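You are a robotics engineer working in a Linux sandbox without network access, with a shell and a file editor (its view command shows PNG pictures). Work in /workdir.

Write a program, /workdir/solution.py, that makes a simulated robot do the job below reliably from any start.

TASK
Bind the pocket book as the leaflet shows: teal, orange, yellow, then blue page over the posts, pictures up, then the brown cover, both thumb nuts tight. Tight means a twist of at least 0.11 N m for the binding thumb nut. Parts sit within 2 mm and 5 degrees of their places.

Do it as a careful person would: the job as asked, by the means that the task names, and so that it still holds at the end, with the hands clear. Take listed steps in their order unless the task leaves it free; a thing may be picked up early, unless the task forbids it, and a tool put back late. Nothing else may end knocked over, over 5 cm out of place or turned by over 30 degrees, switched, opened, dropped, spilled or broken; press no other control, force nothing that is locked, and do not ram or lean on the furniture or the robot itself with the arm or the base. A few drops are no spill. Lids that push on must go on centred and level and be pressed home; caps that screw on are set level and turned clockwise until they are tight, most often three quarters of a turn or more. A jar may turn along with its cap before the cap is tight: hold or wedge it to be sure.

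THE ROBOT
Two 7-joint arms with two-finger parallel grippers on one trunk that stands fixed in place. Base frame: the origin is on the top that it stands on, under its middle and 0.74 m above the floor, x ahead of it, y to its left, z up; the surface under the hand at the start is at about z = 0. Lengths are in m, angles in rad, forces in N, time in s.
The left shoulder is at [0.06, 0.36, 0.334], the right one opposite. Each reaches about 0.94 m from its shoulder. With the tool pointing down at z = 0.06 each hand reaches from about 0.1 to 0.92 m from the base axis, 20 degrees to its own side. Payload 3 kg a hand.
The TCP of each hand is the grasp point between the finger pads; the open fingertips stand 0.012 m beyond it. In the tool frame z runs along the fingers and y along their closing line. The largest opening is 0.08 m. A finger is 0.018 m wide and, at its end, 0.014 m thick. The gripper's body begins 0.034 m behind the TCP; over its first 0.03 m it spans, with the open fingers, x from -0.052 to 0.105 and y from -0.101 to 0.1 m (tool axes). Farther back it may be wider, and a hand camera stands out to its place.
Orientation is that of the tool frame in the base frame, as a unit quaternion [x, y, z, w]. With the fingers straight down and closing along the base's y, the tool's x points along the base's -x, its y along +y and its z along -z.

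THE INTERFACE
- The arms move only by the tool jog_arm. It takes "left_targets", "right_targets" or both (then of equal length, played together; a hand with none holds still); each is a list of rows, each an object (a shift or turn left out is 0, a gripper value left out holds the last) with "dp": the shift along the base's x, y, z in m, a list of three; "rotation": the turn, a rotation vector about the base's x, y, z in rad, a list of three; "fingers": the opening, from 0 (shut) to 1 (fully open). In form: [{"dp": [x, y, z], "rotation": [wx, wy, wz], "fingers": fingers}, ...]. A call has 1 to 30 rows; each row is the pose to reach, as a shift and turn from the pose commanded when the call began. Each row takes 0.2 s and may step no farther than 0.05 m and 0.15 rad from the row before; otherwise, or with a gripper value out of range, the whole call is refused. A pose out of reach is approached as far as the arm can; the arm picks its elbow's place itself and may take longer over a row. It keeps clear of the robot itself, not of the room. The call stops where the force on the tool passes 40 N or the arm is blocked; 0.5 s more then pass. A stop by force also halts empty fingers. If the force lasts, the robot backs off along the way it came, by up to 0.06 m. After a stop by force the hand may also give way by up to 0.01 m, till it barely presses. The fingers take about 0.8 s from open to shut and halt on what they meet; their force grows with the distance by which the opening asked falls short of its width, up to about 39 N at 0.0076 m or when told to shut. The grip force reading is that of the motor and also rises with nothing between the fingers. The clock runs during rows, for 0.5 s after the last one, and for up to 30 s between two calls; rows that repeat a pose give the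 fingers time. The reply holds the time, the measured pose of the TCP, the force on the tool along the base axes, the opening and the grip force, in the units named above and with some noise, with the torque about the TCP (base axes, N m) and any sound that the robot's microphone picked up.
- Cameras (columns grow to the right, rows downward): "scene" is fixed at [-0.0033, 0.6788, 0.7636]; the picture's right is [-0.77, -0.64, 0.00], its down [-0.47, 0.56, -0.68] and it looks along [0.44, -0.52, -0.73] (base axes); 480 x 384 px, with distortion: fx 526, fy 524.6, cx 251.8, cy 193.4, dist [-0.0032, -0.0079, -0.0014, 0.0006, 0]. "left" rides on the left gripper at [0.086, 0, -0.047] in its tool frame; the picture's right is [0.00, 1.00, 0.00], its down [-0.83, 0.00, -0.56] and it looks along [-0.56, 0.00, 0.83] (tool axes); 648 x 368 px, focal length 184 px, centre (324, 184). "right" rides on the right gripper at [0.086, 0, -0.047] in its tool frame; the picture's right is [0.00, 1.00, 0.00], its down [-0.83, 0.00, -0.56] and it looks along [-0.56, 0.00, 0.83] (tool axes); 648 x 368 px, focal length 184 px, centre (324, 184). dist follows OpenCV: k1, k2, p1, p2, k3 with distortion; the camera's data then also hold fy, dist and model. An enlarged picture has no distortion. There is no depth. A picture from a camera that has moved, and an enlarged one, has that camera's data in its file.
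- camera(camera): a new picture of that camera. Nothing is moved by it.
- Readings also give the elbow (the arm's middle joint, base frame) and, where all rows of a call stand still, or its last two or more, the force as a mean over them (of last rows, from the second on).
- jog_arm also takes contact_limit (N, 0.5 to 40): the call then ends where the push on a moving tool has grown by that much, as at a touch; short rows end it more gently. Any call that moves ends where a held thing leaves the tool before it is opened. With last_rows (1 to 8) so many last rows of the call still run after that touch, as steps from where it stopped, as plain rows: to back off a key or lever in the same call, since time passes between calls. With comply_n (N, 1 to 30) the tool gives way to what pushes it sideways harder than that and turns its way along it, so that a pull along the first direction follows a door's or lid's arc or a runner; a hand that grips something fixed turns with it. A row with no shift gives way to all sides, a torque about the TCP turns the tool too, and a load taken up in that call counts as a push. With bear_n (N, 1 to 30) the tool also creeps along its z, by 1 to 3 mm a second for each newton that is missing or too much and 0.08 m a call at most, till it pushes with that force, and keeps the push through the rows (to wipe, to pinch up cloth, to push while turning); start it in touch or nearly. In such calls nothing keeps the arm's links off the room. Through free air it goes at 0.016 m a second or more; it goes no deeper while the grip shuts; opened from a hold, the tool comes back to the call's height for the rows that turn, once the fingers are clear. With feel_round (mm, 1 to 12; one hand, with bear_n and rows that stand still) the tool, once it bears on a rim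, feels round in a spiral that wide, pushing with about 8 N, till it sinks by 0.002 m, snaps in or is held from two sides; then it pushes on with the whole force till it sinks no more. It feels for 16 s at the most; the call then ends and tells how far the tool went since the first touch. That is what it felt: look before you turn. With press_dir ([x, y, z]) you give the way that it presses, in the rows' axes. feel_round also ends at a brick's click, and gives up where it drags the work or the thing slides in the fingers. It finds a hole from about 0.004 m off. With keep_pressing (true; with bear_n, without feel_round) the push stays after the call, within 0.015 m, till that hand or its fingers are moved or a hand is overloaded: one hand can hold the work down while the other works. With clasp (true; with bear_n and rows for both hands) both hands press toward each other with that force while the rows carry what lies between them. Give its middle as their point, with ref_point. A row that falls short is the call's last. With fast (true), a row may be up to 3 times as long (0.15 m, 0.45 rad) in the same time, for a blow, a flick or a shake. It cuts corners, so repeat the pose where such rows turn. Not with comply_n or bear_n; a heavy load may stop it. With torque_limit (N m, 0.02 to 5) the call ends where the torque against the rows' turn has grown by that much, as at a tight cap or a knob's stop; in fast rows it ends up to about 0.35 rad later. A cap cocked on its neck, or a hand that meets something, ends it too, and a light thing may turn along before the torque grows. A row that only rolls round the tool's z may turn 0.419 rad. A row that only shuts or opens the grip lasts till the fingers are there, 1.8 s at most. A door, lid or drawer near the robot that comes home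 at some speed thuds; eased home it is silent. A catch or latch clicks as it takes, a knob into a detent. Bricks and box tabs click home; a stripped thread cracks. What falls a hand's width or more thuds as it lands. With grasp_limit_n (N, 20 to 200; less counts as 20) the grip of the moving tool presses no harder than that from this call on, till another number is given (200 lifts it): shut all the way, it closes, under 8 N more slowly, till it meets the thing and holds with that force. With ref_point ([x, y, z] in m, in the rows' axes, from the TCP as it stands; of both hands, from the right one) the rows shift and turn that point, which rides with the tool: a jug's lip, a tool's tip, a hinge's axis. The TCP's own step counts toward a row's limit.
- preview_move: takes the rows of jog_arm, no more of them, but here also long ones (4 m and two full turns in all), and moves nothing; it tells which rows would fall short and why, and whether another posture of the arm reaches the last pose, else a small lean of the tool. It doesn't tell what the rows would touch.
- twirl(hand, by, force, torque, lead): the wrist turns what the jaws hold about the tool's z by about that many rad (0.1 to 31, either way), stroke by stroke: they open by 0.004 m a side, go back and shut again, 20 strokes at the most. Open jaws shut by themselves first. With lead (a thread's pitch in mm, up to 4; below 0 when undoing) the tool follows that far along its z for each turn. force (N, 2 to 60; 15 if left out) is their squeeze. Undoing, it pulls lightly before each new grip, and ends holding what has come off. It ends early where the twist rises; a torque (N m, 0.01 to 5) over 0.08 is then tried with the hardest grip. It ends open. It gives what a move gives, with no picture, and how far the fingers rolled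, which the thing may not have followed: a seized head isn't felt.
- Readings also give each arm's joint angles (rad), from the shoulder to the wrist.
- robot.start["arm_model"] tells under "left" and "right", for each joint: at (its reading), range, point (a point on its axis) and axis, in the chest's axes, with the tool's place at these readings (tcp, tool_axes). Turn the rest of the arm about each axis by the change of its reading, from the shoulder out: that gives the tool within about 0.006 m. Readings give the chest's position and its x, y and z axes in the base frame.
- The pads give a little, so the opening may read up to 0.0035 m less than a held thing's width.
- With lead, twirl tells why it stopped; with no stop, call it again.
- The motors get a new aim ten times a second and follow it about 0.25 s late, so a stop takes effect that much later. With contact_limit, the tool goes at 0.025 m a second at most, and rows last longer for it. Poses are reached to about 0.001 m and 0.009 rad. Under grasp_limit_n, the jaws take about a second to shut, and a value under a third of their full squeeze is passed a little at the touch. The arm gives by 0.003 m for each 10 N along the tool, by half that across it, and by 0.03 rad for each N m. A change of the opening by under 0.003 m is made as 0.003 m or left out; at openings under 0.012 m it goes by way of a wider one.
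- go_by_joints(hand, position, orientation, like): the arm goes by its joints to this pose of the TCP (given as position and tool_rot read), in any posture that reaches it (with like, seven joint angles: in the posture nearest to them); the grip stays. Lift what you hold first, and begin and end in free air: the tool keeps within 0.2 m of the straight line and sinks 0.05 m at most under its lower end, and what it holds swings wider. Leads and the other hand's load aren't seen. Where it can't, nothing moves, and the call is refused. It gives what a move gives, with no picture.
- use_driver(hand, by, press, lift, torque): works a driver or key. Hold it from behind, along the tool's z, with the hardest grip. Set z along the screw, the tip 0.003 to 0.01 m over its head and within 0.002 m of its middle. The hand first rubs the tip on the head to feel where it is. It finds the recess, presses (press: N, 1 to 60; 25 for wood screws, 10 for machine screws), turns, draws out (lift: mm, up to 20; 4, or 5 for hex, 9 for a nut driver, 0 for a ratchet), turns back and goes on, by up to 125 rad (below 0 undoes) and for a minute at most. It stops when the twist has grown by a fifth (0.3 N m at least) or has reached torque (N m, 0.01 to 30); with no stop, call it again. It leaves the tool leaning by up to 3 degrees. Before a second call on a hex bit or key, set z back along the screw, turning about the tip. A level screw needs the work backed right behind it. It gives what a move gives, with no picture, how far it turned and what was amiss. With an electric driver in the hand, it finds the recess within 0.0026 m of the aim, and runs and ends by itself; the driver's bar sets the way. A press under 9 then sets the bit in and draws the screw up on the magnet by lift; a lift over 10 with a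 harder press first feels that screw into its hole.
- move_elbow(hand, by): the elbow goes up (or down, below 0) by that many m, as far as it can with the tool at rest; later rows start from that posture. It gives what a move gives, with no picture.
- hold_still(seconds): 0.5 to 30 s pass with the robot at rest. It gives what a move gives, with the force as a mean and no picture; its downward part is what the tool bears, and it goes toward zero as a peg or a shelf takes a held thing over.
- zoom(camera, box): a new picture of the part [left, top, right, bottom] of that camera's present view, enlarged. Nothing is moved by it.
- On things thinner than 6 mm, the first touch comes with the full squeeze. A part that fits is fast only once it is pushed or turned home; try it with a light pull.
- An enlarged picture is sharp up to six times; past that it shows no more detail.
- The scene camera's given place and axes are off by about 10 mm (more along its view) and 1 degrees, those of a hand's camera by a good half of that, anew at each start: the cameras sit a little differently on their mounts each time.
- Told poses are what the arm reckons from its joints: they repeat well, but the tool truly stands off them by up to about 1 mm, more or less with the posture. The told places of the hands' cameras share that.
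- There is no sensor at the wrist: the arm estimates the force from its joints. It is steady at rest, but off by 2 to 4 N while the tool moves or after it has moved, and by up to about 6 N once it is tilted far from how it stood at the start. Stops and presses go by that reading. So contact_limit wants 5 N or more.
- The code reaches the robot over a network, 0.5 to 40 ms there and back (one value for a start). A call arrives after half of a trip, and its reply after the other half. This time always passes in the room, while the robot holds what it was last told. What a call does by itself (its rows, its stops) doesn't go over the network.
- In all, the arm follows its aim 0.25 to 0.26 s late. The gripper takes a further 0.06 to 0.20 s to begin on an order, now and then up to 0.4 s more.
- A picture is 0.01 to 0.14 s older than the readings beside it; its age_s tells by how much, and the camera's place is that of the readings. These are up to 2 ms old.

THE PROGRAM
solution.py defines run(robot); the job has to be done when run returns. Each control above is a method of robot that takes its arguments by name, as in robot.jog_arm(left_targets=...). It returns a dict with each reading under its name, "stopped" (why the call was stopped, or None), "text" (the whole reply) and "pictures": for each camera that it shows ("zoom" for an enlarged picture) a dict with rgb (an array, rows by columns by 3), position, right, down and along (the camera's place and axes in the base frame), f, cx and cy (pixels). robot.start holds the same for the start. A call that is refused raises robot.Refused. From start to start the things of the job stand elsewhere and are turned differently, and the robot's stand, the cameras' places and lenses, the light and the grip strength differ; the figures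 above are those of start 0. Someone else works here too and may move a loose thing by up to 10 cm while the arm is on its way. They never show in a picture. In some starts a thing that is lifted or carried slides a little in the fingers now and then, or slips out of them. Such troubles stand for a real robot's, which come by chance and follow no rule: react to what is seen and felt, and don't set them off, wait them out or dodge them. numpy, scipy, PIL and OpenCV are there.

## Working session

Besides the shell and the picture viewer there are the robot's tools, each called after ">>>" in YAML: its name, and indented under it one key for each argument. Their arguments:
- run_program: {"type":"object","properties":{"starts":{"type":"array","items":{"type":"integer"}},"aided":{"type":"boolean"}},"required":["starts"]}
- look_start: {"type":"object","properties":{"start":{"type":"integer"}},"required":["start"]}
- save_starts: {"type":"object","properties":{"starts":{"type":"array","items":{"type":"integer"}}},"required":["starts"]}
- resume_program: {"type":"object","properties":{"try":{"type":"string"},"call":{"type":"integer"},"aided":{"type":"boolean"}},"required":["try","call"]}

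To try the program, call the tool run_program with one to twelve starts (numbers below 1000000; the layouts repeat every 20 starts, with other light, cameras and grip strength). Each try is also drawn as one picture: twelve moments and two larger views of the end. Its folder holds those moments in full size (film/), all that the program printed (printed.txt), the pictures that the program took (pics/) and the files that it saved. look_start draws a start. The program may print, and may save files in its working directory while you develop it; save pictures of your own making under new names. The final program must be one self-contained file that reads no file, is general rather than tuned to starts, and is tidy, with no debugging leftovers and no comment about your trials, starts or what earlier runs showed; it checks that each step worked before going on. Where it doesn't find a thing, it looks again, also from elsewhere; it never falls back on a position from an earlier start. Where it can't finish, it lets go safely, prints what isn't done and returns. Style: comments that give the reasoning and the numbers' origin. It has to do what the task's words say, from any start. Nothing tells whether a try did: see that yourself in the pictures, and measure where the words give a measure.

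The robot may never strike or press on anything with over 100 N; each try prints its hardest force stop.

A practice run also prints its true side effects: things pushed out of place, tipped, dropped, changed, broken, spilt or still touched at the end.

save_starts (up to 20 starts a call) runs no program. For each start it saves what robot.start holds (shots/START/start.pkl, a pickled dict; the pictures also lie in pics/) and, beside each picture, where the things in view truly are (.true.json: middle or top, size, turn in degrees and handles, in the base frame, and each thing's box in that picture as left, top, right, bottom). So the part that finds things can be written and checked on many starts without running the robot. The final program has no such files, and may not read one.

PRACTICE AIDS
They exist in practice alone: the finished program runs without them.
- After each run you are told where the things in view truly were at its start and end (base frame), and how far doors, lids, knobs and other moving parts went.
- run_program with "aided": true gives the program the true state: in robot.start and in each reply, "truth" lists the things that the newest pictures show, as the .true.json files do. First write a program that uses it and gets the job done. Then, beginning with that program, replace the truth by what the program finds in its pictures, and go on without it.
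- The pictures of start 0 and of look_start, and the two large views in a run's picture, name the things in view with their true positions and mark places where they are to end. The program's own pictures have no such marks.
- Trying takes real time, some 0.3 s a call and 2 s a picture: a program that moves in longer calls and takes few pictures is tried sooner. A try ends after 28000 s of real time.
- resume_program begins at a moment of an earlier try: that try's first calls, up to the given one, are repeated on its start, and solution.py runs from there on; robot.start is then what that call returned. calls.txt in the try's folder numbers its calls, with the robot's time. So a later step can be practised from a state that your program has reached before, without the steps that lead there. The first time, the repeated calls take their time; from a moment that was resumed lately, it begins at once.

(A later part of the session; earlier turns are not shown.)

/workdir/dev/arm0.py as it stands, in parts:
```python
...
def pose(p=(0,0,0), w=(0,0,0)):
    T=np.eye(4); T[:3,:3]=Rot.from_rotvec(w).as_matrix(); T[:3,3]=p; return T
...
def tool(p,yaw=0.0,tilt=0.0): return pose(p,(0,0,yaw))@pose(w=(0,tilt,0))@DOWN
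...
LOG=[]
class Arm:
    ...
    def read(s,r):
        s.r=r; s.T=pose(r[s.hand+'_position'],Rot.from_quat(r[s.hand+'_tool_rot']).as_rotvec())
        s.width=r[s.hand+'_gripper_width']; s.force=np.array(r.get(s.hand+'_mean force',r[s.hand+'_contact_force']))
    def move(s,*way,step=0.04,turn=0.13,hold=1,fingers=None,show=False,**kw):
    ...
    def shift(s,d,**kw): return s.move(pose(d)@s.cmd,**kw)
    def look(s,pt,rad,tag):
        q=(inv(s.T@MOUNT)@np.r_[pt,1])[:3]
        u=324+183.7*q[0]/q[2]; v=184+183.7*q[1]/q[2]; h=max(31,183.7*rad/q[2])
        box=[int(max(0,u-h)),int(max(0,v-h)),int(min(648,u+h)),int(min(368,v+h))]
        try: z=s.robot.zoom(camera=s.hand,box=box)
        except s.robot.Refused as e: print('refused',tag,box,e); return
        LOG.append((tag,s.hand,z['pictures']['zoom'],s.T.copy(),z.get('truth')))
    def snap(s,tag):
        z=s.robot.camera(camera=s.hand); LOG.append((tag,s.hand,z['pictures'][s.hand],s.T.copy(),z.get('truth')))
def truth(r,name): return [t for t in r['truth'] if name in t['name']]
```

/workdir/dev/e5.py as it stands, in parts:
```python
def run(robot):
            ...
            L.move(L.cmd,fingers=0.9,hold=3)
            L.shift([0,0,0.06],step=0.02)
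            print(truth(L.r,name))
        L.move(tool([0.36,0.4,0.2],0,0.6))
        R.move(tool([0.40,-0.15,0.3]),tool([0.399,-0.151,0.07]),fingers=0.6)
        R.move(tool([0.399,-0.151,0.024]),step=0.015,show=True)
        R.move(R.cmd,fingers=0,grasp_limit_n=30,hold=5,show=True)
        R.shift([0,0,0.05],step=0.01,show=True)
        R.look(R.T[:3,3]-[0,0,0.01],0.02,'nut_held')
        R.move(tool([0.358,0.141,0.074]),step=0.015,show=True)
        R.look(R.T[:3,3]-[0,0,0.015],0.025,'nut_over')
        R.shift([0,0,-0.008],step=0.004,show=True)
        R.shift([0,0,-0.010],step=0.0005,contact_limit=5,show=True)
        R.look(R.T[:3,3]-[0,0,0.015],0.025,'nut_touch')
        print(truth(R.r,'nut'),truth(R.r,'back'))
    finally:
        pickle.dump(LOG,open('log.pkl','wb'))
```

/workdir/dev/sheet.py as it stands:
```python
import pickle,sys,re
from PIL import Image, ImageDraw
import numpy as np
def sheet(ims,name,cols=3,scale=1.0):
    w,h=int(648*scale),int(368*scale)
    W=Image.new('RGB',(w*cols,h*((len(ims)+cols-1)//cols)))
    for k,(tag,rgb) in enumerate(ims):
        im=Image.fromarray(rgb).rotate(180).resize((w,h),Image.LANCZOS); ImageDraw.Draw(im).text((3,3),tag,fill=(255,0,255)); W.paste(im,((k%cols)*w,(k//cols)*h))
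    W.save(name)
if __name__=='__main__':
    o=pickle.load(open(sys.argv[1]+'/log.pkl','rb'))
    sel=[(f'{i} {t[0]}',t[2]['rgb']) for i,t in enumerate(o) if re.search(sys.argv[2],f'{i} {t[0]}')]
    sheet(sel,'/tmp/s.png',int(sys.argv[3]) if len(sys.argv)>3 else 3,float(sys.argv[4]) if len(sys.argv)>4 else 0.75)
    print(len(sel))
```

>>> run_program:
  starts: [1,15,17,19,6,7,12,18]
  aided: true

```text
start 1: the program ran to its end; ended at 27 s after 25 calls; force stops 0; side effects: none; picture: runs/007_start1/film.png
truly, at the start (base frame, m): back cover with posts middle [0.32, 0.175, 0.033], turned -90.0 degrees; teal tabbed page middle [0.32, 0.357, 0.019], turned -90.0 degrees; orange tabbed page middle [0.32, -0.015, 0.019], turned -90.0 degrees; yellow tabbed page middle [0.32, 0.441, 0.019], turned -90.0 degrees; blue tabbed page middle [0.32, 0.069, 0.019], turned -90.0 degrees; brown front cover middle [0.32, 0.277, 0.019], turned -90.0 degrees; binding thumb nut middle [0.212, -0.032, 0.01], turned 151.0 degrees; binding thumb nut middle [0.444, -0.12, 0.007], turned -135.0 degrees; binding leaflet middle [0.604, 0.131, 0.133], turned -86.0 degrees
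truly, at the end (base frame, m): back cover with posts middle [0.32, 0.175, 0.033], turned -90.0 degrees; teal tabbed page middle [0.32, 0.357, 0.019], turned -90.0 degrees; orange tabbed page middle [0.32, -0.015, 0.019], turned -90.0 degrees; yellow tabbed page middle [0.32, 0.441, 0.019], turned -90.0 degrees; blue tabbed page middle [0.32, 0.069, 0.019], turned -90.0 degrees; brown front cover middle [0.32, 0.277, 0.019], turned -90.0 degrees; binding thumb nut middle [0.212, -0.032, 0.01], turned 151.0 degrees; binding thumb nut middle [0.444, -0.12, 0.007], turned -135.0 degrees; binding project board middle [0.32, 0.175, 0.01], turned -90.0 degrees; binding leaflet middle [0.604, 0.131, 0.133], turned -86.0 degrees
left at [335.  133.   95.5] err [-0.37 -0.21 -0.02] [ 0.07 -3.59  0.73] F [ 1.5 -0.8 -1.7] Tq [0.3, 0.26, -0.02] w 0.08 0.0 None t 7.3
0.38703483752739903
left at [372.6 138.1  79.1] err [ 0.48  0.18 -0.02] [1.32 3.4  2.08] F [ 0.2  0.3 -1.6] Tq [-0.1, 0.11, -0.14] w 0.08 0.0 None t 9.1
0.49384244317422815
left at [364.7 178.8  95.2] err [ 0.33  0.17 -0.32] [-2.45  1.61 -1.23] F [ 0.1  0.3 -1. ] Tq [-0.12, 0.08, -0.01] w 0.08 0.0 None t 11.1
0.379534648215369
left at [337.4 162.4 105.3] err [ 0.21 -0.37 -0.13] [-0.74  1.86 -2.42] F [ 0.8  1.1 -1.9] Tq [-0.07, 0.15, -0.13] w 0.08 0.1 None t 13.0
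0.3173430255553515
{'name': 'binding thumb nut', 'centre': [0.212, -0.032, 0.01], 'size': [0.022, 0.022, 0.014], 'yaw': 151.0, 'tilt': 51, 'foot_top_z': [-0.005, 0.025]} 0.45211338809411794
right at [230.6   8.3  72.5] err [-0.11 -0.07 -0.02] [ 3.15 -0.29  1.1 ] F [ 2.7 -0.8 -0.8] Tq [-0.05, 0.36, 0.06] w 0.08 0.1 None t 19.1
right at [215.7 -23.9  86.3] err [-0.12 -0.14  0.11] [-3.44 -2.52 -1.2 ] F [ 1.7 -1.2 -2.1] Tq [0.07, 0.31, 0.12] w 0.08 0.0 None t 20.7
{'name': 'binding thumb nut', 'centre': [0.444, -0.12, 0.007], 'size': [0.022, 0.022, 0.014], 'yaw': -135.0, 'tilt': 0, 'foot_top_z': [0.0, 0.014]} 0.5433585593599453
right at [481.  -96.8  69.4] err [-0.73 -0.38 -0.12] [-0.1  -1.96  1.8 ] F [ 1.3 -0.7 -2.3] Tq [-0.05, 0.24, -0.03] w 0.08 0.1 None t 23.8
right at [ 452.1 -115.7   83.5] err [ 0.4  -0.51  0.31] [ 2.68 -3.47  1.28] F [ 1.  -1.8 -2.7] Tq [0.27, 0.17, 0.01] w 0.08 0.1 None t 25.4

start 15: the program ran to its end; ended at 24 s after 23 calls; force stops 0; side effects: none; picture: runs/007_start15/film.png
truly, at the start (base frame, m): back cover with posts middle [0.32, 0.075, 0.033], turned -90.0 degrees; teal tabbed page middle [0.32, 0.257, 0.019], turned -90.0 degrees; orange tabbed page middle [0.32, -0.115, 0.019], turned -90.0 degrees; yellow tabbed page middle [0.32, 0.341, 0.019], turned -90.0 degrees; blue tabbed page middle [0.32, -0.031, 0.019], turned -90.0 degrees; brown front cover middle [0.32, 0.177, 0.019], turned -90.0 degrees; binding thumb nut middle [0.261, -0.172, 0.016], turned -179.0 degrees; binding thumb nut middle [0.429, -0.229, 0.009], turned 163.0 degrees; binding leaflet middle [0.605, 0.019, 0.133], turned -94.0 degrees; binding project board middle [0.32, 0.075, 0.01], turned -90.0 degrees
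truly, at the end (base frame, m): back cover with posts middle [0.32, 0.075, 0.033], turned -90.0 degrees; teal tabbed page middle [0.32, 0.257, 0.019], turned -90.0 degrees; orange tabbed page middle [0.32, -0.115, 0.019], turned -90.0 degrees; yellow tabbed page middle [0.32, 0.341, 0.019], turned -90.0 degrees; blue tabbed page middle [0.32, -0.031, 0.019], turned -90.0 degrees; brown front cover middle [0.32, 0.177, 0.019], turned -90.0 degrees; binding thumb nut middle [0.261, -0.172, 0.016], turned -179.0 degrees; binding thumb nut middle [0.429, -0.229, 0.009], turned 163.0 degrees; binding project board middle [0.32, 0.075, 0.01], turned -90.0 degrees; binding leaflet middle [0.607, 0.019, 0.133], turned -94.0 degrees
left at [326.2  31.   95.7] err [0.01 0.09 0.18] [-1.28 -0.71 -3.43] F [ 0.2 -1.2  0.5] Tq [0.13, -0.28, 0.07] w 0.0801 0.1 None t 6.3
0.4521949784482665
left at [363.7  27.9  79.7] err [0.59 0.15 0.58] [-3.96  3.64  1.89] F [ 0.2  0.7 -1.2] Tq [0.06, -0.11, 0.18] w 0.0801 0.0 None t 8.1
0.5601240098766117
left at [364.4  69.4  95.4] err [ 0.26  0.23 -0.12] [ 5.65  3.84 -0.27] F [ 1.3  1.3 -1. ] Tq [0.02, 0.17, 0.27] w 0.0801 0.1 None t 10.1
0.4442038560440967
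left at [333.9  59.3 105.4] err [-0.32 -0.11 -0.03] [-1.32 -0.77 -1.88] F [0.7 0.8 0.9] Tq [-0.01, 0.07, 0.16] w 0.0801 0.0 None t 12.1
0.38401484176769934
{'name': 'binding thumb nut', 'centre': [0.261, -0.172, 0.016], 'size': [0.022, 0.022, 0.014], 'yaw': -179.0, 'tilt': 0, 'foot_top_z': [0.009, 0.023]} 0.36563940326520017
right at [ 293.5 -141.4   78. ] err [ 0.    0.21 -0.52] [-3.45  1.33  1.35] F [1.6 0.4 1.4] Tq [-0.1, -0.11, -0.16] w 0.0801 0.0 None t 18.0
{'name': 'binding thumb nut', 'centre': [0.429, -0.229, 0.009], 'size': [0.022, 0.022, 0.014], 'yaw': 163.0, 'tilt': 20, 'foot_top_z': [-0.003, 0.02]} 0.48213908818288653
right at [ 470.8 -215.    71.1] err [-0.13 -0.89 -0.42] [ 3.03  6.17 -1.68] F [-0.9  2.5  1.8] Tq [-0.22, -0.38, 0.13] w 0.0801 0.1 None t 20.7
right at [ 437.5 -226.3   85.3] err [-0.05 -0.34  0.11] [ 0.88 -0.34 -2.97] F [1.2 0.1 0.9] Tq [0.09, -0.1, -0.16] w 0.0801 0.0 None t 22.3

start 17: the program ran to its end; ended at 26 s after 25 calls; force stops 0; side effects: none; picture: runs/007_start17/film.png
truly, at the start (base frame, m): back cover with posts middle [0.272, 0.172, 0.033], turned -90.0 degrees; teal tabbed page middle [0.273, 0.354, 0.019], turned -90.0 degrees; orange tabbed page middle [0.271, -0.018, 0.019], turned -90.0 degrees; yellow tabbed page middle [0.273, 0.438, 0.019], turned -90.0 degrees; blue tabbed page middle [0.271, 0.066, 0.019], turned -90.0 degrees; brown front cover middle [0.272, 0.274, 0.019], turned -90.0 degrees; binding thumb nut middle [0.249, -0.128, 0.016], turned 165.0 degrees; binding thumb nut middle [0.383, -0.093, 0.011], turned -87.0 degrees; binding leaflet middle [0.577, 0.167, 0.133], turned -91.0 degrees; binding project board middle [0.272, 0.172, 0.01], turned -90.0 degrees
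truly, at the end (base frame, m): back cover with posts middle [0.272, 0.172, 0.033], turned -90.0 degrees; teal tabbed page middle [0.273, 0.354, 0.019], turned -90.0 degrees; orange tabbed page middle [0.271, -0.018, 0.019], turned -90.0 degrees; yellow tabbed page middle [0.273, 0.438, 0.019], turned -90.0 degrees; blue tabbed page middle [0.271, 0.066, 0.019], turned -90.0 degrees; brown front cover middle [0.272, 0.274, 0.019], turned -90.0 degrees; binding thumb nut middle [0.249, -0.128, 0.016], turned 165.0 degrees; binding thumb nut middle [0.383, -0.093, 0.011], turned -87.0 degrees; binding leaflet middle [0.577, 0.167, 0.133], turned -91.0 degrees; binding project board middle [0.272, 0.172, 0.01], turned -90.0 degrees
left at [282.6 129.1  95.5] err [-0.21  0.29 -0.02] [ 0.35 -0.85  2.18] F [-0.8  0.9 -0.3] Tq [-0.33, 0.26, -0.12] w 0.08 0.0 None t 7.6
0.352282020886037
left at [319.8 129.4  79.3] err [-0.06 -0.16  0.18] [3.28 4.05 0.49] F [-1.5  0.1  0.1] Tq [-0.24, 0.15, -0.1] w 0.08 0.0 None t 9.3
0.4583535090160208
left at [316.5 170.7  95.6] err [-0.01 -0.17  0.08] [5.   2.96 0.91] F [-1.2  0.3  2.6] Tq [-0.14, 0.01, -0.22] w 0.08 0.2 None t 11.2
0.3451077035955413
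left at [288.2 158.3 105.6] err [0.41 0.3  0.17] [-0.37 -1.55  1.9 ] F [ 0.4  0.  -0.8] Tq [-0.15, 0.23, -0.11] w 0.08 0.0 None t 13.2
0.2815987205826818
{'name': 'binding thumb nut', 'centre': [0.249, -0.128, 0.016], 'size': [0.022, 0.022, 0.014], 'yaw': 165.0, 'tilt': 0, 'foot_top_z': [0.009, 0.023]} 0.38955877497207364
right at [277.1 -93.5  78.3] err [-0.    0.   -0.22] [-0.7  -2.36  2.45] F [-0.2  0.1  0.9] Tq [0.06, -0.12, -0.05] w 0.08 0.1 None t 18.7
right at [ 254.8 -121.5   92.4] err [ 0.07 -0.54  0.21] [ 1.73 -1.69 -1.09] F [1.1 0.2 0.1] Tq [0.05, 0.18, -0.15] w 0.08 0.0 None t 20.2
{'name': 'binding thumb nut', 'centre': [0.383, -0.093, 0.011], 'size': [0.022, 0.022, 0.014], 'yaw': -87.0, 'tilt': 90, 'foot_top_z': [-0.003, 0.024]} 0.5093841080435345
right at [417.4 -64.8  73.4] err [ 0.1  -0.15 -0.12] [ 0.5   2.02 -3.41] F [-1.  -0.9  0.6] Tq [0.13, -0.04, 0.08] w 0.08 0.0 None t 23.1
right at [390.2 -87.4  87.3] err [ 0.2  -0.18  0.11] [-2.11 -0.84 -2.19] F [-0.2  0.3  0. ] Tq [0.0, 0.04, -0.22] w 0.08 0.1 None t 24.6

start 19: the program ran to its end; ended at 27 s after 25 calls; force stops 0; side effects: none; picture: runs/007_start19/film.png
truly, at the start (base frame, m): back cover with posts middle [0.32, 0.125, 0.033], turned -90.0 degrees; teal tabbed page middle [0.32, 0.307, 0.019], turned -90.0 degrees; orange tabbed page middle [0.32, -0.065, 0.019], turned -90.0 degrees; yellow tabbed page middle [0.32, 0.391, 0.019], turned -90.0 degrees; blue tabbed page middle [0.32, 0.019, 0.019], turned -90.0 degrees; brown front cover middle [0.32, 0.227, 0.019], turned -90.0 degrees; binding thumb nut middle [0.209, 0.126, 0.009], turned 104.0 degrees; binding thumb nut middle [0.439, -0.203, 0.007], turned -2.0 degrees; binding leaflet middle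 [0.613, 0.17, 0.133], turned -88.0 degrees
truly, at the end (base frame, m): back cover with posts middle [0.32, 0.125, 0.033], turned -90.0 degrees; teal tabbed page middle [0.32, 0.307, 0.019], turned -90.0 degrees; orange tabbed page middle [0.32, -0.065, 0.019], turned -90.0 degrees; yellow tabbed page middle [0.32, 0.391, 0.019], turned -90.0 degrees; blue tabbed page middle [0.32, 0.019, 0.019], turned -90.0 degrees; brown front cover middle [0.32, 0.227, 0.019], turned -90.0 degrees; binding thumb nut middle [0.209, 0.126, 0.009], turned 104.0 degrees; binding thumb nut middle [0.439, -0.203, 0.007], turned -2.0 degrees; binding project board middle [0.32, 0.125, 0.01], turned -90.0 degrees; binding leaflet middle [0.613, 0.17, 0.133], turned -88.0 degrees
left at [330.3  81.7  95.7] err [-0.1  -0.01  0.18] [ 2.86  0.93 -2.69] F [ 0.4 -2.  -1.3] Tq [0.26, -0.03, 0.07] w 0.0801 0.0 None t 6.8
0.4176363391082737
left at [367.6  82.2  79.4] err [0.15 0.09 0.28] [2.21 3.46 3.15] F [ 0.4 -1.5 -2.1] Tq [0.02, 0.07, 0.02] w 0.0801 0.0 None t 8.6
0.525007077756158
left at [364.7 123.9  95.7] err [0.21 0.46 0.18] [0.12 1.11 1.41] F [-0.8 -1.6 -1.3] Tq [0.06, -0.01, -0.08] w 0.0801 0.0 None t 10.5
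0.40988874616546705
left at [335.4 110.6 105.8] err [-0.26 -0.25  0.37] [ 2.13 -1.88  0.16] F [ 0.3 -2.  -1.1] Tq [0.16, 0.01, 0.05] w 0.0801 0.1 None t 12.4
0.34870343226146744
{'name': 'binding thumb nut', 'centre': [0.209, 0.126, 0.009], 'size': [0.022, 0.022, 0.014], 'yaw': 104.0, 'tilt': 39, 'foot_top_z': [-0.005, 0.024]} 0.598546585248345
right at [221.3 168.8  71.8] err [-0.74  0.26  0.28] [2.33 1.1  4.37] F [ 1.2 -1.1 -1.1] Tq [-0.14, 0.0, -0.26] w 0.0801 0.0 None t 18.8
right at [211.7 134.6  85.3] err [ 0.04 -0.08  0.11] [-0.3  -0.68 -1.1 ] F [ 2.2  0.  -1.2] Tq [-0.07, 0.16, -0.08] w 0.0801 0.0 None t 20.3
{'name': 'binding thumb nut', 'centre': [0.439, -0.203, 0.007], 'size': [0.022, 0.022, 0.014], 'yaw': -2.0, 'tilt': 0, 'foot_top_z': [0.0, 0.014]} 0.5009105535272428
right at [ 479.6 -186.3   69.3] err [-0.51 -0.33 -0.22] [-3.01 -2.25 -1.74] F [-0.9  1.2  0.1] Tq [-0.16, -0.21, 0.0] w 0.0801 0.0 None t 23.8
right at [ 447.4 -199.8   83.4] err [ 0.01 -0.27  0.21] [-0.46 -0.17  0.12] F [ 2.4 -1.9 -2. ] Tq [0.08, 0.27, -0.05] w 0.0801 0.1 None t 25.3

start 6: the program ran to its end; ended at 31 s after 25 calls; force stops 0; side effects: none; picture: runs/007_start6/film.png
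truly, at the start (base frame, m): back cover with posts middle [0.27, 0.025, 0.033], turned -90.0 degrees; teal tabbed page middle [0.27, 0.207, 0.019], turned -90.0 degrees; orange tabbed page middle [0.27, -0.165, 0.019], turned -90.0 degrees; yellow tabbed page middle [0.27, 0.291, 0.019], turned -90.0 degrees; blue tabbed page middle [0.27, -0.081, 0.019], turned -90.0 degrees; brown front cover middle [0.27, 0.127, 0.019], turned -90.0 degrees; binding thumb nut middle [0.156, -0.041, 0.007], turned 153.0 degrees; binding thumb nut middle [0.356, -0.377, 0.007], turned -163.0 degrees; binding leaflet middle [0.566, 0.059, 0.133], turned -92.0 degrees; binding project board middle [0.27, 0.025, 0.01], turned -90.0 degrees
truly, at the end (base frame, m): back cover with posts middle [0.27, 0.025, 0.033], turned -90.0 degrees; teal tabbed page middle [0.27, 0.207, 0.019], turned -90.0 degrees; orange tabbed page middle [0.27, -0.165, 0.019], turned -90.0 degrees; yellow tabbed page middle [0.27, 0.291, 0.019], turned -90.0 degrees; blue tabbed page middle [0.27, -0.081, 0.019], turned -90.0 degrees; brown front cover middle [0.27, 0.127, 0.019], turned -90.0 degrees; binding thumb nut middle [0.156, -0.041, 0.007], turned 153.0 degrees; binding thumb nut middle [0.356, -0.377, 0.007], turned -163.0 degrees; binding project board middle [0.27, 0.025, 0.01], turned -90.0 degrees; binding leaflet middle [0.566, 0.059, 0.133], turned -92.0 degrees; tall glass middle [0.597, 0.704, 0.075], turned 90.0 degrees
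left at [267.7 -20.   95.8] err [-0.52 -0.51  0.28] [1.91 1.37 1.99] F [ 0.8  0.7 -0.5] Tq [-0.02, 0.48, 0.12] w 0.08 0.0 None t 6.5
0.46160687873189027
left at [303.7 -28.8  79.1] err [-0.27  0.39 -0.02] [ 7.3  -1.33 -6.4 ] F [-1.5  0.1  1.5] Tq [-0.34, 0.02, -0.4] w 0.08 0.1 None t 8.3
0.5696756609916472
left at [312.4  11.5  95.9] err [0.01 0.12 0.38] [-1.19 -1.77  2.08] F [-0.1 -0.5  0.2] Tq [-0.06, 0.19, -0.18] w 0.08 0.0 None t 10.3
0.45355508236007713
left at [281.3   6.9 106.2] err [ 0.09 -0.22  0.77] [-3.11  0.07 -0.33] F [ 0.8 -0.4 -1. ] Tq [0.05, 0.16, 0.02] w 0.08 0.0 None t 12.2
0.39361523874731386
{'name': 'binding thumb nut', 'centre': [0.156, -0.041, 0.007], 'size': [0.022, 0.022, 0.014], 'yaw': 153.0, 'tilt': 0, 'foot_top_z': [0.0, 0.014]} 0.424162337005318
right at [168.9   2.3  69.7] err [0.08 0.69 0.18] [-0.89 -2.19  6.32] F [ 0.  -0.4 -1.4] Tq [-0.07, -0.09, 0.12] w 0.08 0.0 None t 19.3
right at [158.7 -32.2  83.4] err [0.08 0.11 0.21] [-0.12 -0.42 -0.26] F [-0.2 -0.1  0.1] Tq [-0.06, 0.04, 0.04] w 0.08 0.1 None t 20.9
{'name': 'binding thumb nut', 'centre': [0.356, -0.377, 0.007], 'size': [0.022, 0.022, 0.014], 'yaw': -163.0, 'tilt': 0, 'foot_top_z': [0.0, 0.014]} 0.3877338572391176
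right at [ 400.6 -378.9   69.6] err [0.18 0.65 0.08] [1.34 3.58 0.43] F [-1.7 -0.8 -0.6] Tq [-0.04, -0.01, 0.03] w 0.08 0.1 None t 26.4
right at [ 364.9 -376.7   83.4] err [-0.16  0.82  0.21] [-3.05 -1.79 -2.59] F [-2.2 -0.2  0.2] Tq [0.09, -0.31, -0.1] w 0.08 0.0 None t 28.0

start 7: the program ran to its end; ended at 28 s after 25 calls; force stops 0; side effects: none; picture: runs/007_start7/film.png
truly, at the start (base frame, m): back cover with posts middle [0.32, 0.225, 0.033], turned -90.0 degrees; teal tabbed page middle [0.32, 0.407, 0.019], turned -90.0 degrees; orange tabbed page middle [0.32, 0.035, 0.019], turned -90.0 degrees; yellow tabbed page middle [0.32, 0.491, 0.019], turned -90.0 degrees; blue tabbed page middle [0.32, 0.119, 0.019], turned -90.0 degrees; brown front cover middle [0.32, 0.327, 0.019], turned -90.0 degrees; binding thumb nut middle [0.227, 0.138, 0.016], turned 17.0 degrees; binding thumb nut middle [0.37, -0.028, 0.016], turned 16.0 degrees; binding leaflet middle [0.623, 0.356, 0.133], turned -90.0 degrees; binding project board middle [0.32, 0.225, 0.01], turned -90.0 degrees
truly, at the end (base frame, m): back cover with posts middle [0.32, 0.225, 0.033], turned -90.0 degrees; teal tabbed page middle [0.32, 0.407, 0.019], turned -90.0 degrees; orange tabbed page middle [0.32, 0.035, 0.019], turned -90.0 degrees; yellow tabbed page middle [0.32, 0.491, 0.019], turned -90.0 degrees; blue tabbed page middle [0.32, 0.119, 0.019], turned -90.0 degrees; brown front cover middle [0.32, 0.327, 0.019], turned -90.0 degrees; binding thumb nut middle [0.227, 0.138, 0.016], turned 17.0 degrees; binding thumb nut middle [0.37, -0.028, 0.016], turned 16.0 degrees; binding leaflet middle [0.623, 0.356, 0.133], turned -90.0 degrees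; binding project board middle [0.32, 0.225, 0.01], turned -90.0 degrees
left at [341.2 185.6  95.5] err [ 0.17 -0.16 -0.02] [-2.63  7.48 -0.58] F [ 0.  -0.8  1.3] Tq [0.1, 0.13, -0.14] w 0.08 0.0 None t 8.0
0.36160703177036074
left at [376.6 195.1  79. ] err [-0.17 -0.43 -0.12] [-0.94 -1.02 -0.64] F [-1.5  0.3  0.2] Tq [-0.14, 0.18, -0.2] w 0.08 0.1 None t 9.8
0.46788741505564496
left at [363.6 234.5  95.5] err [ 0.16 -0.26 -0.02] [1.41 1.   0.89] F [-1.1  1.5 -1. ] Tq [-0.25, 0.13, -0.02] w 0.08 0.0 None t 11.7
0.35433996782685967
left at [339.  215.1 105. ] err [ 0.27 -0.18 -0.43] [ 0.13 -2.25 -3.37] F [-0.9 -0.3  0.8] Tq [-0.01, -0.02, -0.08] w 0.08 0.0 None t 13.7
0.29120503679168364
{'name': 'binding thumb nut', 'centre': [0.227, 0.138, 0.016], 'size': [0.022, 0.022, 0.014], 'yaw': 17.0, 'tilt': 0, 'foot_top_z': [0.009, 0.023]} 0.6149961143538849
right at [241.1 180.   78.3] err [-0.05 -0.19 -0.22] [-0.6   1.82 -2.59] F [0.  1.  1.1] Tq [0.0, 0.03, 0.03] w 0.08 0.0 None t 19.9
right at [229.9 146.4  92.6] err [ 0.01 -0.21  0.41] [-1.37  2.5  -0.79] F [-0.4 -0.2 -1. ] Tq [-0.06, 0.02, 0.13] w 0.08 0.0 None t 21.4
{'name': 'binding thumb nut', 'centre': [0.37, -0.028, 0.016], 'size': [0.022, 0.022, 0.014], 'yaw': 16.0, 'tilt': 0, 'foot_top_z': [0.009, 0.023]} 0.5440997273629344
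right at [400.    3.9  78.4] err [-0.37 -0.62 -0.12] [-0.81 -0.31 -0.83] F [-0.2 -0.1  0.3] Tq [0.1, 0.19, 0.17] w 0.08 0.0 None t 24.7
right at [376.3 -21.8  92.7] err [ 0.11 -0.43  0.51] [ 1.46  0.99 -1.8 ] F [-0.2  1.5 -0.2] Tq [0.07, 0.16, 0.11] w 0.08 0.1 None t 26.2

start 12: the program ran to its end; ended at 27 s after 25 calls; force stops 0; side effects: none; picture: runs/007_start12/film.png
truly, at the start (base frame, m): back cover with posts middle [0.27, 0.075, 0.033], turned -90.0 degrees; teal tabbed page middle [0.27, 0.257, 0.019], turned -90.0 degrees; orange tabbed page middle [0.27, -0.115, 0.019], turned -90.0 degrees; yellow tabbed page middle [0.27, 0.341, 0.019], turned -90.0 degrees; blue tabbed page middle [0.27, -0.031, 0.019], turned -90.0 degrees; brown front cover middle [0.27, 0.177, 0.019], turned -90.0 degrees; binding thumb nut middle [0.153, 0.059, 0.007], turned 79.0 degrees; binding thumb nut middle [0.351, -0.228, 0.016], turned 100.0 degrees; binding leaflet middle [0.577, 0.027, 0.133], turned -91.0 degrees; ball of twine middle [0.595, -0.605, 0.035], turned 90.0 degrees; binding project board middle [0.27, 0.075, 0.01], turned -90.0 degrees
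truly, at the end (base frame, m): back cover with posts middle [0.27, 0.075, 0.033], turned -90.0 degrees; teal tabbed page middle [0.27, 0.257, 0.019], turned -90.0 degrees; orange tabbed page middle [0.27, -0.115, 0.019], turned -90.0 degrees; yellow tabbed page middle [0.27, 0.341, 0.019], turned -90.0 degrees; blue tabbed page middle [0.27, -0.031, 0.019], turned -90.0 degrees; brown front cover middle [0.27, 0.177, 0.019], turned -90.0 degrees; binding thumb nut middle [0.153, 0.059, 0.007], turned 79.0 degrees; binding thumb nut middle [0.351, -0.228, 0.016], turned 100.0 degrees; binding leaflet middle [0.577, 0.027, 0.133], turned -91.0 degrees; binding project board middle [0.27, 0.075, 0.01], turned -90.0 degrees; art brush middle [0.582, 0.74, 0.125], turned -175.0 degrees; art brush middle [0.575, 0.75, 0.126], turned -172.0 degrees
left at [271.7  30.9  95.4] err [ 0.14  0.39 -0.12] [ 3.24 -0.    3.45] F [-0.6  1.1  0. ] Tq [-0.02, -0.11, 0.11] w 0.0799 0.2 None t 6.9
0.421104540941961
left at [308.1  24.   78.6] err [ 0.16  0.49 -0.52] [3.09 0.67 0.89] F [0.4 2.  1.2] Tq [-0.15, 0.03, 0.22] w 0.0799 0.0 None t 8.7
0.5285347725471692
left at [313.8  65.1  95.4] err [ 0.51  0.5  -0.12] [0.27 2.74 5.09] F [-0.8 -1.   1.4] Tq [0.12, -0.05, -0.1] w 0.0799 0.0 None t 10.7
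0.4133309120551778
left at [281.7  58.  105.4] err [-0.82 -0.01 -0.03] [ 2.28 -1.82 -2.81] F [0.  0.1 0.5] Tq [0.16, -0.05, 0.01] w 0.0799 0.0 None t 12.7
0.35225183201235444
{'name': 'binding thumb nut', 'centre': [0.153, 0.059, 0.007], 'size': [0.022, 0.022, 0.014], 'yaw': 79.0, 'tilt': 0, 'foot_top_z': [0.0, 0.014]} 0.5196256727487383
right at [164.8 101.8  69. ] err [-0.1  -0.07 -0.52] [-1.72 -1.54  1.01] F [0.  0.  0.6] Tq [-0.08, 0.29, 0.05] w 0.0799 0.1 None t 19.5
right at [155.5  67.7  83.3] err [ 0.07 -0.05  0.11] [-1.86 -3.25  2.41] F [-0.1  1.7  0. ] Tq [-0.17, 0.28, 0.07] w 0.0799 0.0 None t 21.1
{'name': 'binding thumb nut', 'centre': [0.351, -0.228, 0.016], 'size': [0.022, 0.022, 0.014], 'yaw': 100.0, 'tilt': 0, 'foot_top_z': [0.009, 0.023]} 0.4097789817726405
right at [ 391.6 -209.8   78.5] err [ 0.08 -0.18 -0.02] [-2.15 -0.31 -3.31] F [-0.7  1.3 -1.1] Tq [-0.14, 0.21, 0.2] w 0.0799 0.1 None t 24.4
right at [ 358.8 -224.2   92.3] err [-0.47  0.05  0.11] [ 0.93  0.53 -2.04] F [-0.3 -0.6  0. ] Tq [-0.02, 0.14, 0.15] w 0.0799 0.0 None t 26.0

start 18: the program ran to its end; ended at 27 s after 25 calls; force stops 1, the hardest at 40 N; side effects: none; picture: runs/007_start18/film.png
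truly, at the start (base frame, m): back cover with posts middle [0.32, 0.175, 0.033], turned -90.0 degrees; teal tabbed page middle [0.32, 0.357, 0.019], turned -90.0 degrees; orange tabbed page middle [0.32, -0.015, 0.019], turned -90.0 degrees; yellow tabbed page middle [0.32, 0.441, 0.019], turned -90.0 degrees; blue tabbed page middle [0.32, 0.069, 0.019], turned -90.0 degrees; brown front cover middle [0.32, 0.277, 0.019], turned -90.0 degrees; binding thumb nut middle [0.231, -0.013, 0.016], turned 130.0 degrees; binding thumb nut middle [0.507, -0.078, 0.007], turned -83.0 degrees; binding leaflet middle [0.614, 0.166, 0.133], turned -88.0 degrees; binding project board middle [0.32, 0.175, 0.01], turned -90.0 degrees
truly, at the end (base frame, m): back cover with posts middle [0.32, 0.175, 0.033], turned -90.0 degrees; teal tabbed page middle [0.32, 0.357, 0.019], turned -90.0 degrees; orange tabbed page middle [0.32, -0.015, 0.019], turned -90.0 degrees; yellow tabbed page middle [0.32, 0.441, 0.019], turned -90.0 degrees; blue tabbed page middle [0.32, 0.069, 0.019], turned -90.0 degrees; brown front cover middle [0.32, 0.277, 0.019], turned -90.0 degrees; binding thumb nut middle [0.231, -0.013, 0.016], turned 130.0 degrees; binding thumb nut middle [0.507, -0.078, 0.007], turned -83.0 degrees; binding project board middle [0.32, 0.175, 0.01], turned -90.0 degrees; binding leaflet middle [0.633, 0.172, 0.133], turned -84.0 degrees
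left at [334.8 133.3  95.8] err [-0.57  0.09  0.28] [-5.59  2.69  1.44] F [-0.1 -1.   1.4] Tq [0.17, 0.03, -0.1] w 0.0801 0.1 None t 7.2
0.38703483752739903
left at [372.5 137.9  79. ] err [ 0.38 -0.02 -0.12] [ 3.93  2.57 -1.3 ] F [-0.6 -1.3  0. ] Tq [0.25, 0.01, -0.26] w 0.0801 0.0 None t 9.0
0.49384244317422815
left at [364.8 178.6  95.6] err [ 0.43 -0.03  0.08] [-0.44 -0.81 -1.88] F [-0.2 -0.6 -0.3] Tq [0.09, -0.09, -0.04] w 0.0801 0.0 None t 10.9
0.379534648215369
left at [337.  162.4 105.6] err [-0.19 -0.37  0.17] [-2.02  4.35 -2.04] F [ 0.6 -1.  -1.2] Tq [0.13, 0.01, -0.08] w 0.0801 0.1 None t 12.9
0.3173430255553515
{'name': 'binding thumb nut', 'centre': [0.231, -0.013, 0.016], 'size': [0.022, 0.022, 0.014], 'yaw': 130.0, 'tilt': 0, 'foot_top_z': [0.009, 0.023]} 0.4768757498596368
right at [250.3  26.6  78.2] err [-0.37 -0.31 -0.32] [ 4.36 -1.5   2.54] F [ 0.9 -2.9 -3.4] Tq [0.17, 0.19, -0.31] w 0.0801 0.2 None t 18.9
right at [234.5  -5.5  92.4] err [-0.51 -0.64  0.21] [-0.11 -5.79  1.14] F [ 1.4 -1.1 -1.3] Tq [0.19, 0.15, 0.0] w 0.0801 0.1 None t 20.4
{'name': 'binding thumb nut', 'centre': [0.507, -0.078, 0.007], 'size': [0.022, 0.022, 0.014], 'yaw': -83.0, 'tilt': 0, 'foot_top_z': [0.0, 0.014]} 0.6109486813930097
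right at [523.6 -47.1  78.7] err [-11.06  -3.95   9.18] [  5.35  -6.16 -41.49] F [-3.1 -1.4  0. ] Tq [0.22, -0.5, -0.12] w 0.0801 0.1 stopped in row 5 (right hand): the force on the tool passed its limit at 40 N (the readings are from after the stop); the commanded pose is now the measured one t 23.7
right at [512.4 -71.   82.2] err [-0.24 -0.11 -0.99] [-3.77  7.19  5.63] F [ 1.4 -0.9 -1.2] Tq [0.04, 0.23, -0.05] w 0.0801 0.0 None t 25.3
```

```bash
cd /workdir; ls -ld --time-style=full-iso runs/0{07,08,09,10,11,12,13,14}* | awk '{print $7,$9}'
```

```text
10:17:26.079981773 runs/007_start1
10:17:23.595981885 runs/007_start12
10:16:57.103983075 runs/007_start15
10:16:51.987983304 runs/007_start17
10:17:24.727981834 runs/007_start18
10:16:49.699983407 runs/007_start19
10:17:27.963981689 runs/007_start6
10:16:51.755983315 runs/007_start7ls: cannot access 'runs/008*': No such file or directory
ls: cannot access 'runs/009*': No such file or directory
ls: cannot access 'runs/010*': No such file or directory
ls: cannot access 'runs/011*': No such file or directory
ls: cannot access 'runs/012*': No such file or directory
ls: cannot access 'runs/013*': No such file or directory
ls: cannot access 'runs/014*': No such file or directory
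```

```bash
cd /workdir
python3 - <<'EOF'
import pickle,sys
sys.path.insert(0,'dev')
from sheet import sheet
A=[];B=[]
for s in (1,15,17,19,6,7,12,18):
    o=pickle.load(open(f'runs/007_start{s}/log.pkl','rb'))
    A+=[(f'{s} {t[0]}',t[2]['rgb']) for t in o if t[0] in('surveyR','surveyN')]
    B+=[(f'{s} {t[0]}',t[2]['rgb'][:,140:508]) for t in o if 'nut' in t[0]]
sheet(A,'/tmp/a.png',4,0.7)
from PIL import Image,ImageDraw
W=Image.new('RGB',(8*200,4*200))
for k,(t,im) in enumerate(B):
    im=Image.fromarray(im).rotate(180).resize((200,200)); ImageDraw.Draw(im).text((2,2),t,fill=(255,0,255)); W.paste(im,((k%8)*200,(k//8)*200))
W.save('/tmp/b.png')
EOF
```

```text
(no output)
```

View /tmp/a.png

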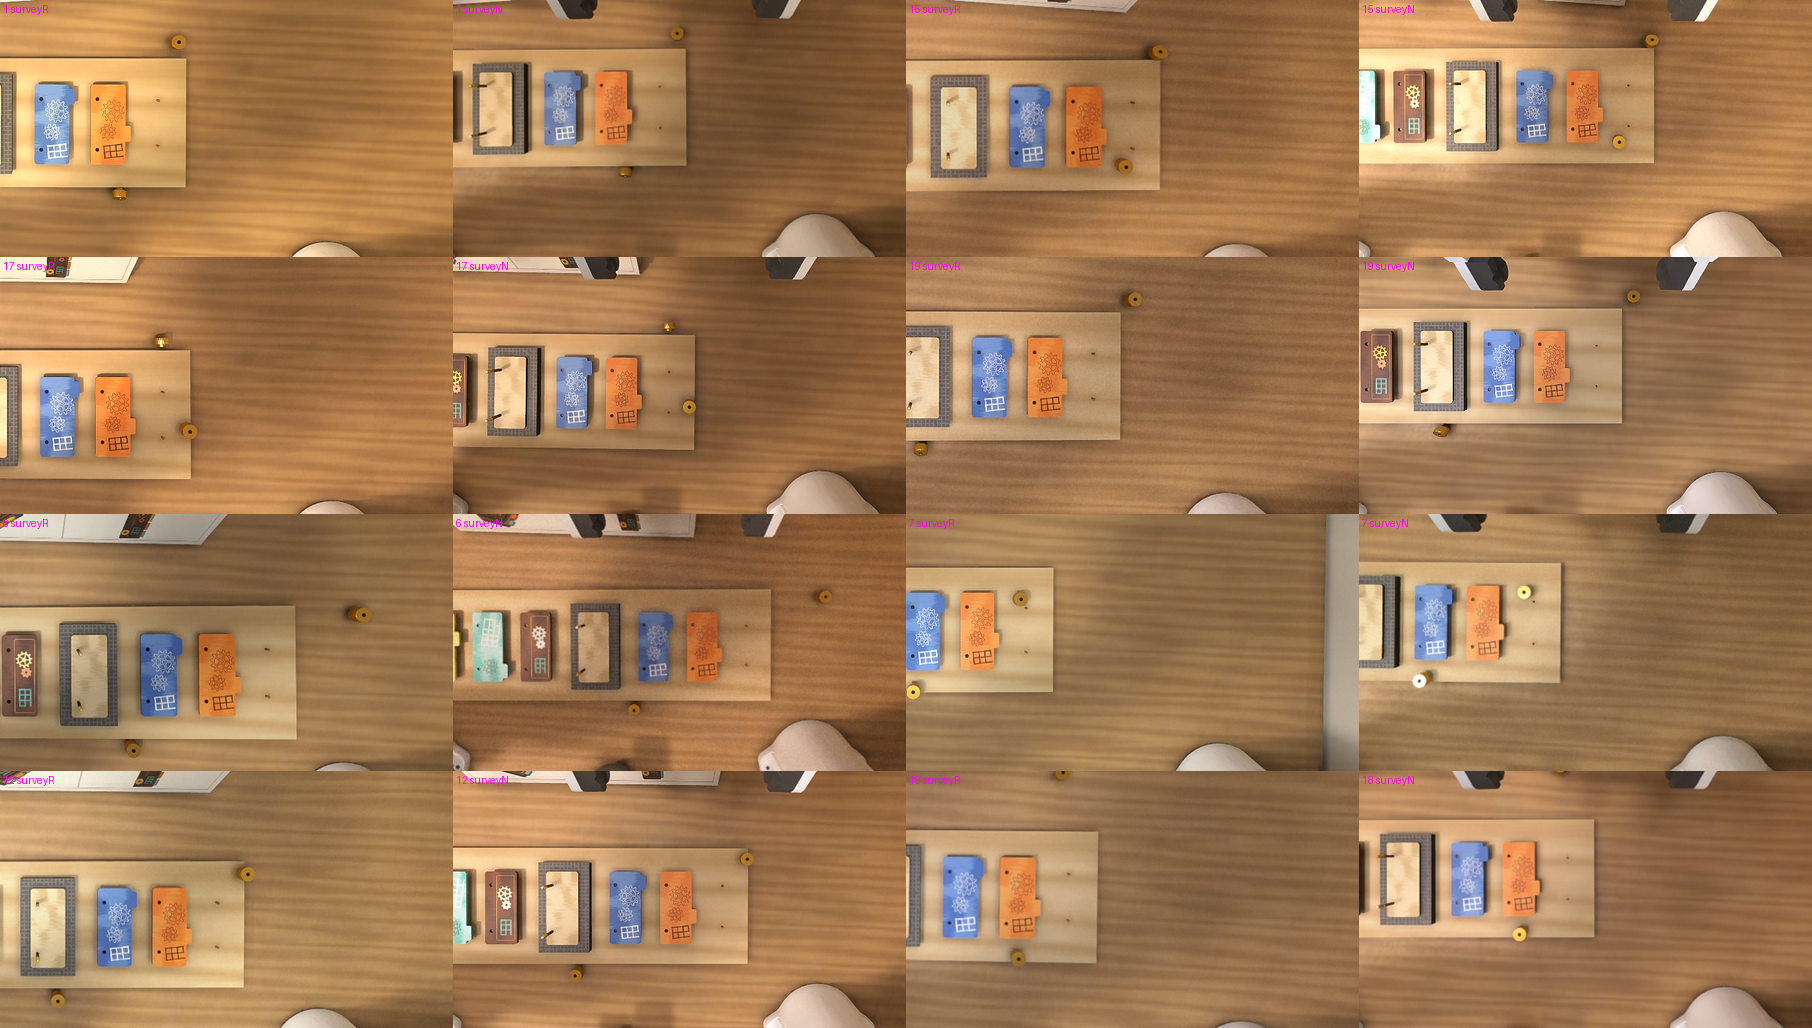

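View /tmp/b.png

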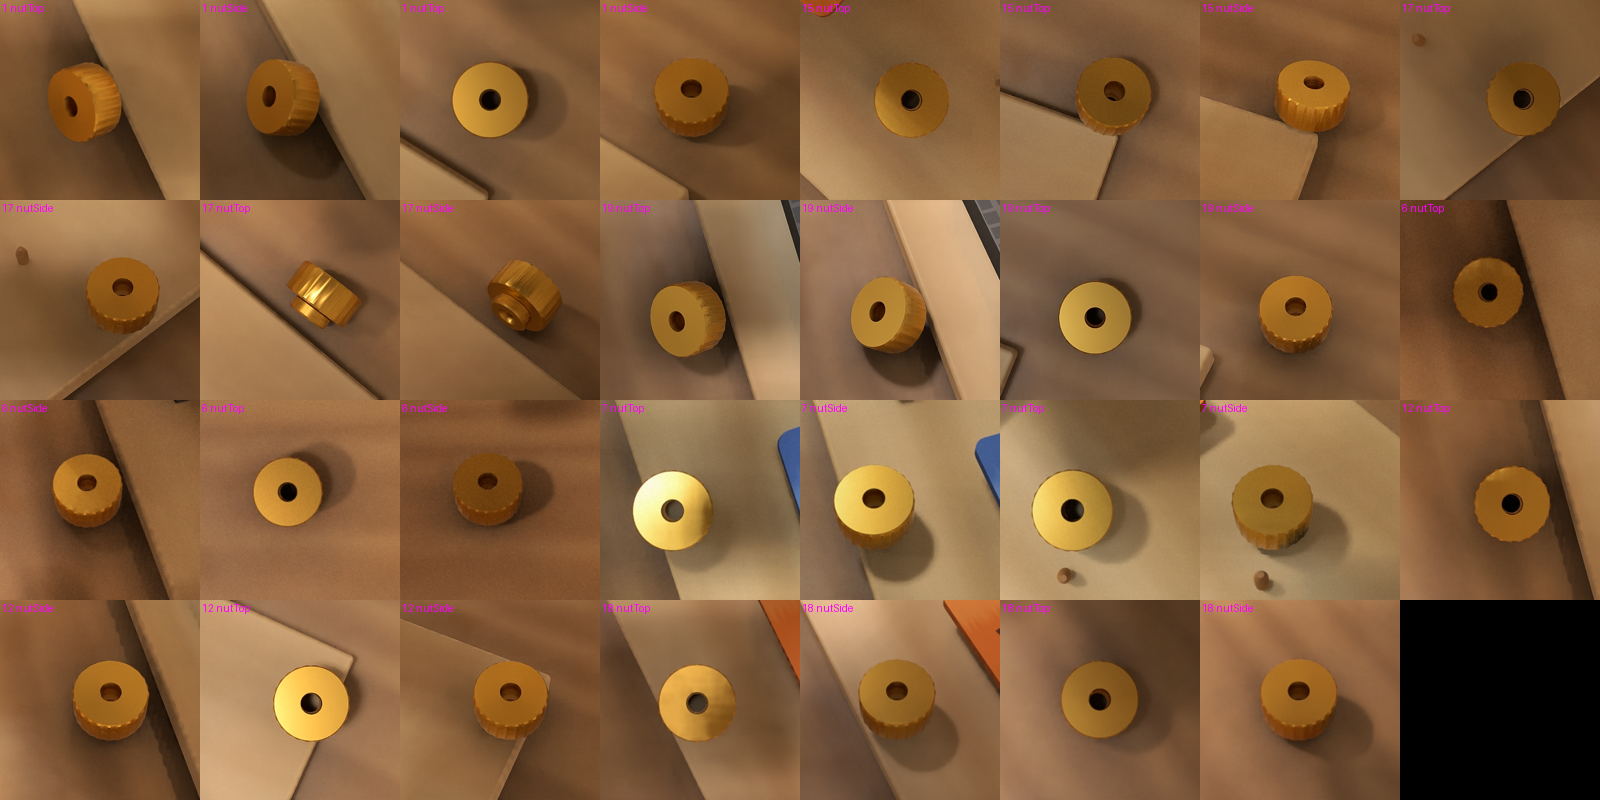

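```bash
cd /workdir; cat >> dev/arm0.py <<'EOF'
import builtins
OUT=open('dbg.txt','w')
def print(*a): builtins.print(*a,file=OUT,flush=True)
EOF
cat > dev/e7.py <<'EOF'
def run(robot):
    L,R=Arm(robot,'left'),Arm(robot,'right')
    try:
        up=lambda A: pose([0,0,0.36-A.cmd[2,3]])@A.cmd
        R.move(up(R),tool([0.45,-0.30,0.45]),step=0.049,hold=0)
        L.move(up(L),tool([0.42,0.31,0.34]),tool([0.36,0.311,0.12],0,0.6),step=0.049,hold=0)
        for name,y,gx,gy,top in (('teal',.311,0,0,.020),('orange',-.061,0.013,0,.020),('yellow',.395,0.014,-0.004,.020),('blue',.023,-0.014,0,.020),('brown',.227,-0.014,0,.021)):
            k=['teal','orange','yellow','blue','brown'].index(name)
            g=np.array([0.32+gx,y+gy,0.014+0.015])
            L.move(tool(g+[0,0,0.06],0,0.6),fingers=0.9,step=0.049,hold=0)
            L.move(tool(g,0,0.6),step=0.02,hold=0)
            print(truth(L.r,name))
            L.move(L.cmd,fingers=0,grasp_limit_n=30,hold=0,show=True)
            L.move(tool(g+[0,0,0.036],0,0.6),tool([g[0],0.125+gy,0.065],0,0.6),step=0.025)
            if L.r['stopped']: return
            L.shift([0,0,-0.036+0.006+0.003*k+0.0035],step=0.003,contact_limit=8,hold=0)
            L.move(L.cmd,fingers=0.9,hold=0)
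            L.shift([0,0,0.06],step=0.02,hold=0)
            print(truth(L.r,name))
        L.move(tool([0.36,0.4,0.2],0,0.6),step=0.049,hold=0)
        R.move(tool([0.40,-0.15,0.3]),step=0.049,fingers=0.6); R.snap('s')
        for i in range(3):
            p=np.array(min(truth(R.r,'nut'),key=lambda t:abs(t['centre'][0]-0.39))['centre'])
            R.move(tool(p+[0,0,0.06]),tool(p+[0,0,0.008]),step=0.03,show=True)
            if min(np.linalg.norm(p-t['centre']) for t in truth(R.r,'nut'))<0.002: break
            R.shift([0,0,0.05])
        R.move(R.cmd,fingers=0,grasp_limit_n=30,hold=0,show=True)
        R.shift([0,0,0.06],step=0.02,show=True)
        R.look(R.T[:3,3]-[0,0,0.01],0.02,'nut_held')
        R.move(tool([0.358,0.141,0.074]),step=0.03,show=True)
        R.look(R.T[:3,3]-[0,0,0.015],0.025,'nut_over')
        R.shift([0,0,-0.008],step=0.004,show=True)
        R.shift([0,0,-0.010],step=0.0007,contact_limit=5,show=True)
        R.look(R.T[:3,3]-[0,0,0.015],0.025,'nut_touch')
        print(truth(R.r,'nut'),truth(R.r,'back'))
        r=robot.twirl(hand='right',by=6.28,force=15,torque=0.15,lead=0.8); print(r['text']); R.read(r)
        R.look(R.T[:3,3]-[0,0,0.015],0.025,'nut_twirl')
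        print(truth(R.r,'nut'),truth(R.r,'back'))
    finally:
        pickle.dump(LOG,open('log.pkl','wb'))
EOF
cat dev/arm0.py dev/e7.py > solution.py
```

```text
(no output)
```

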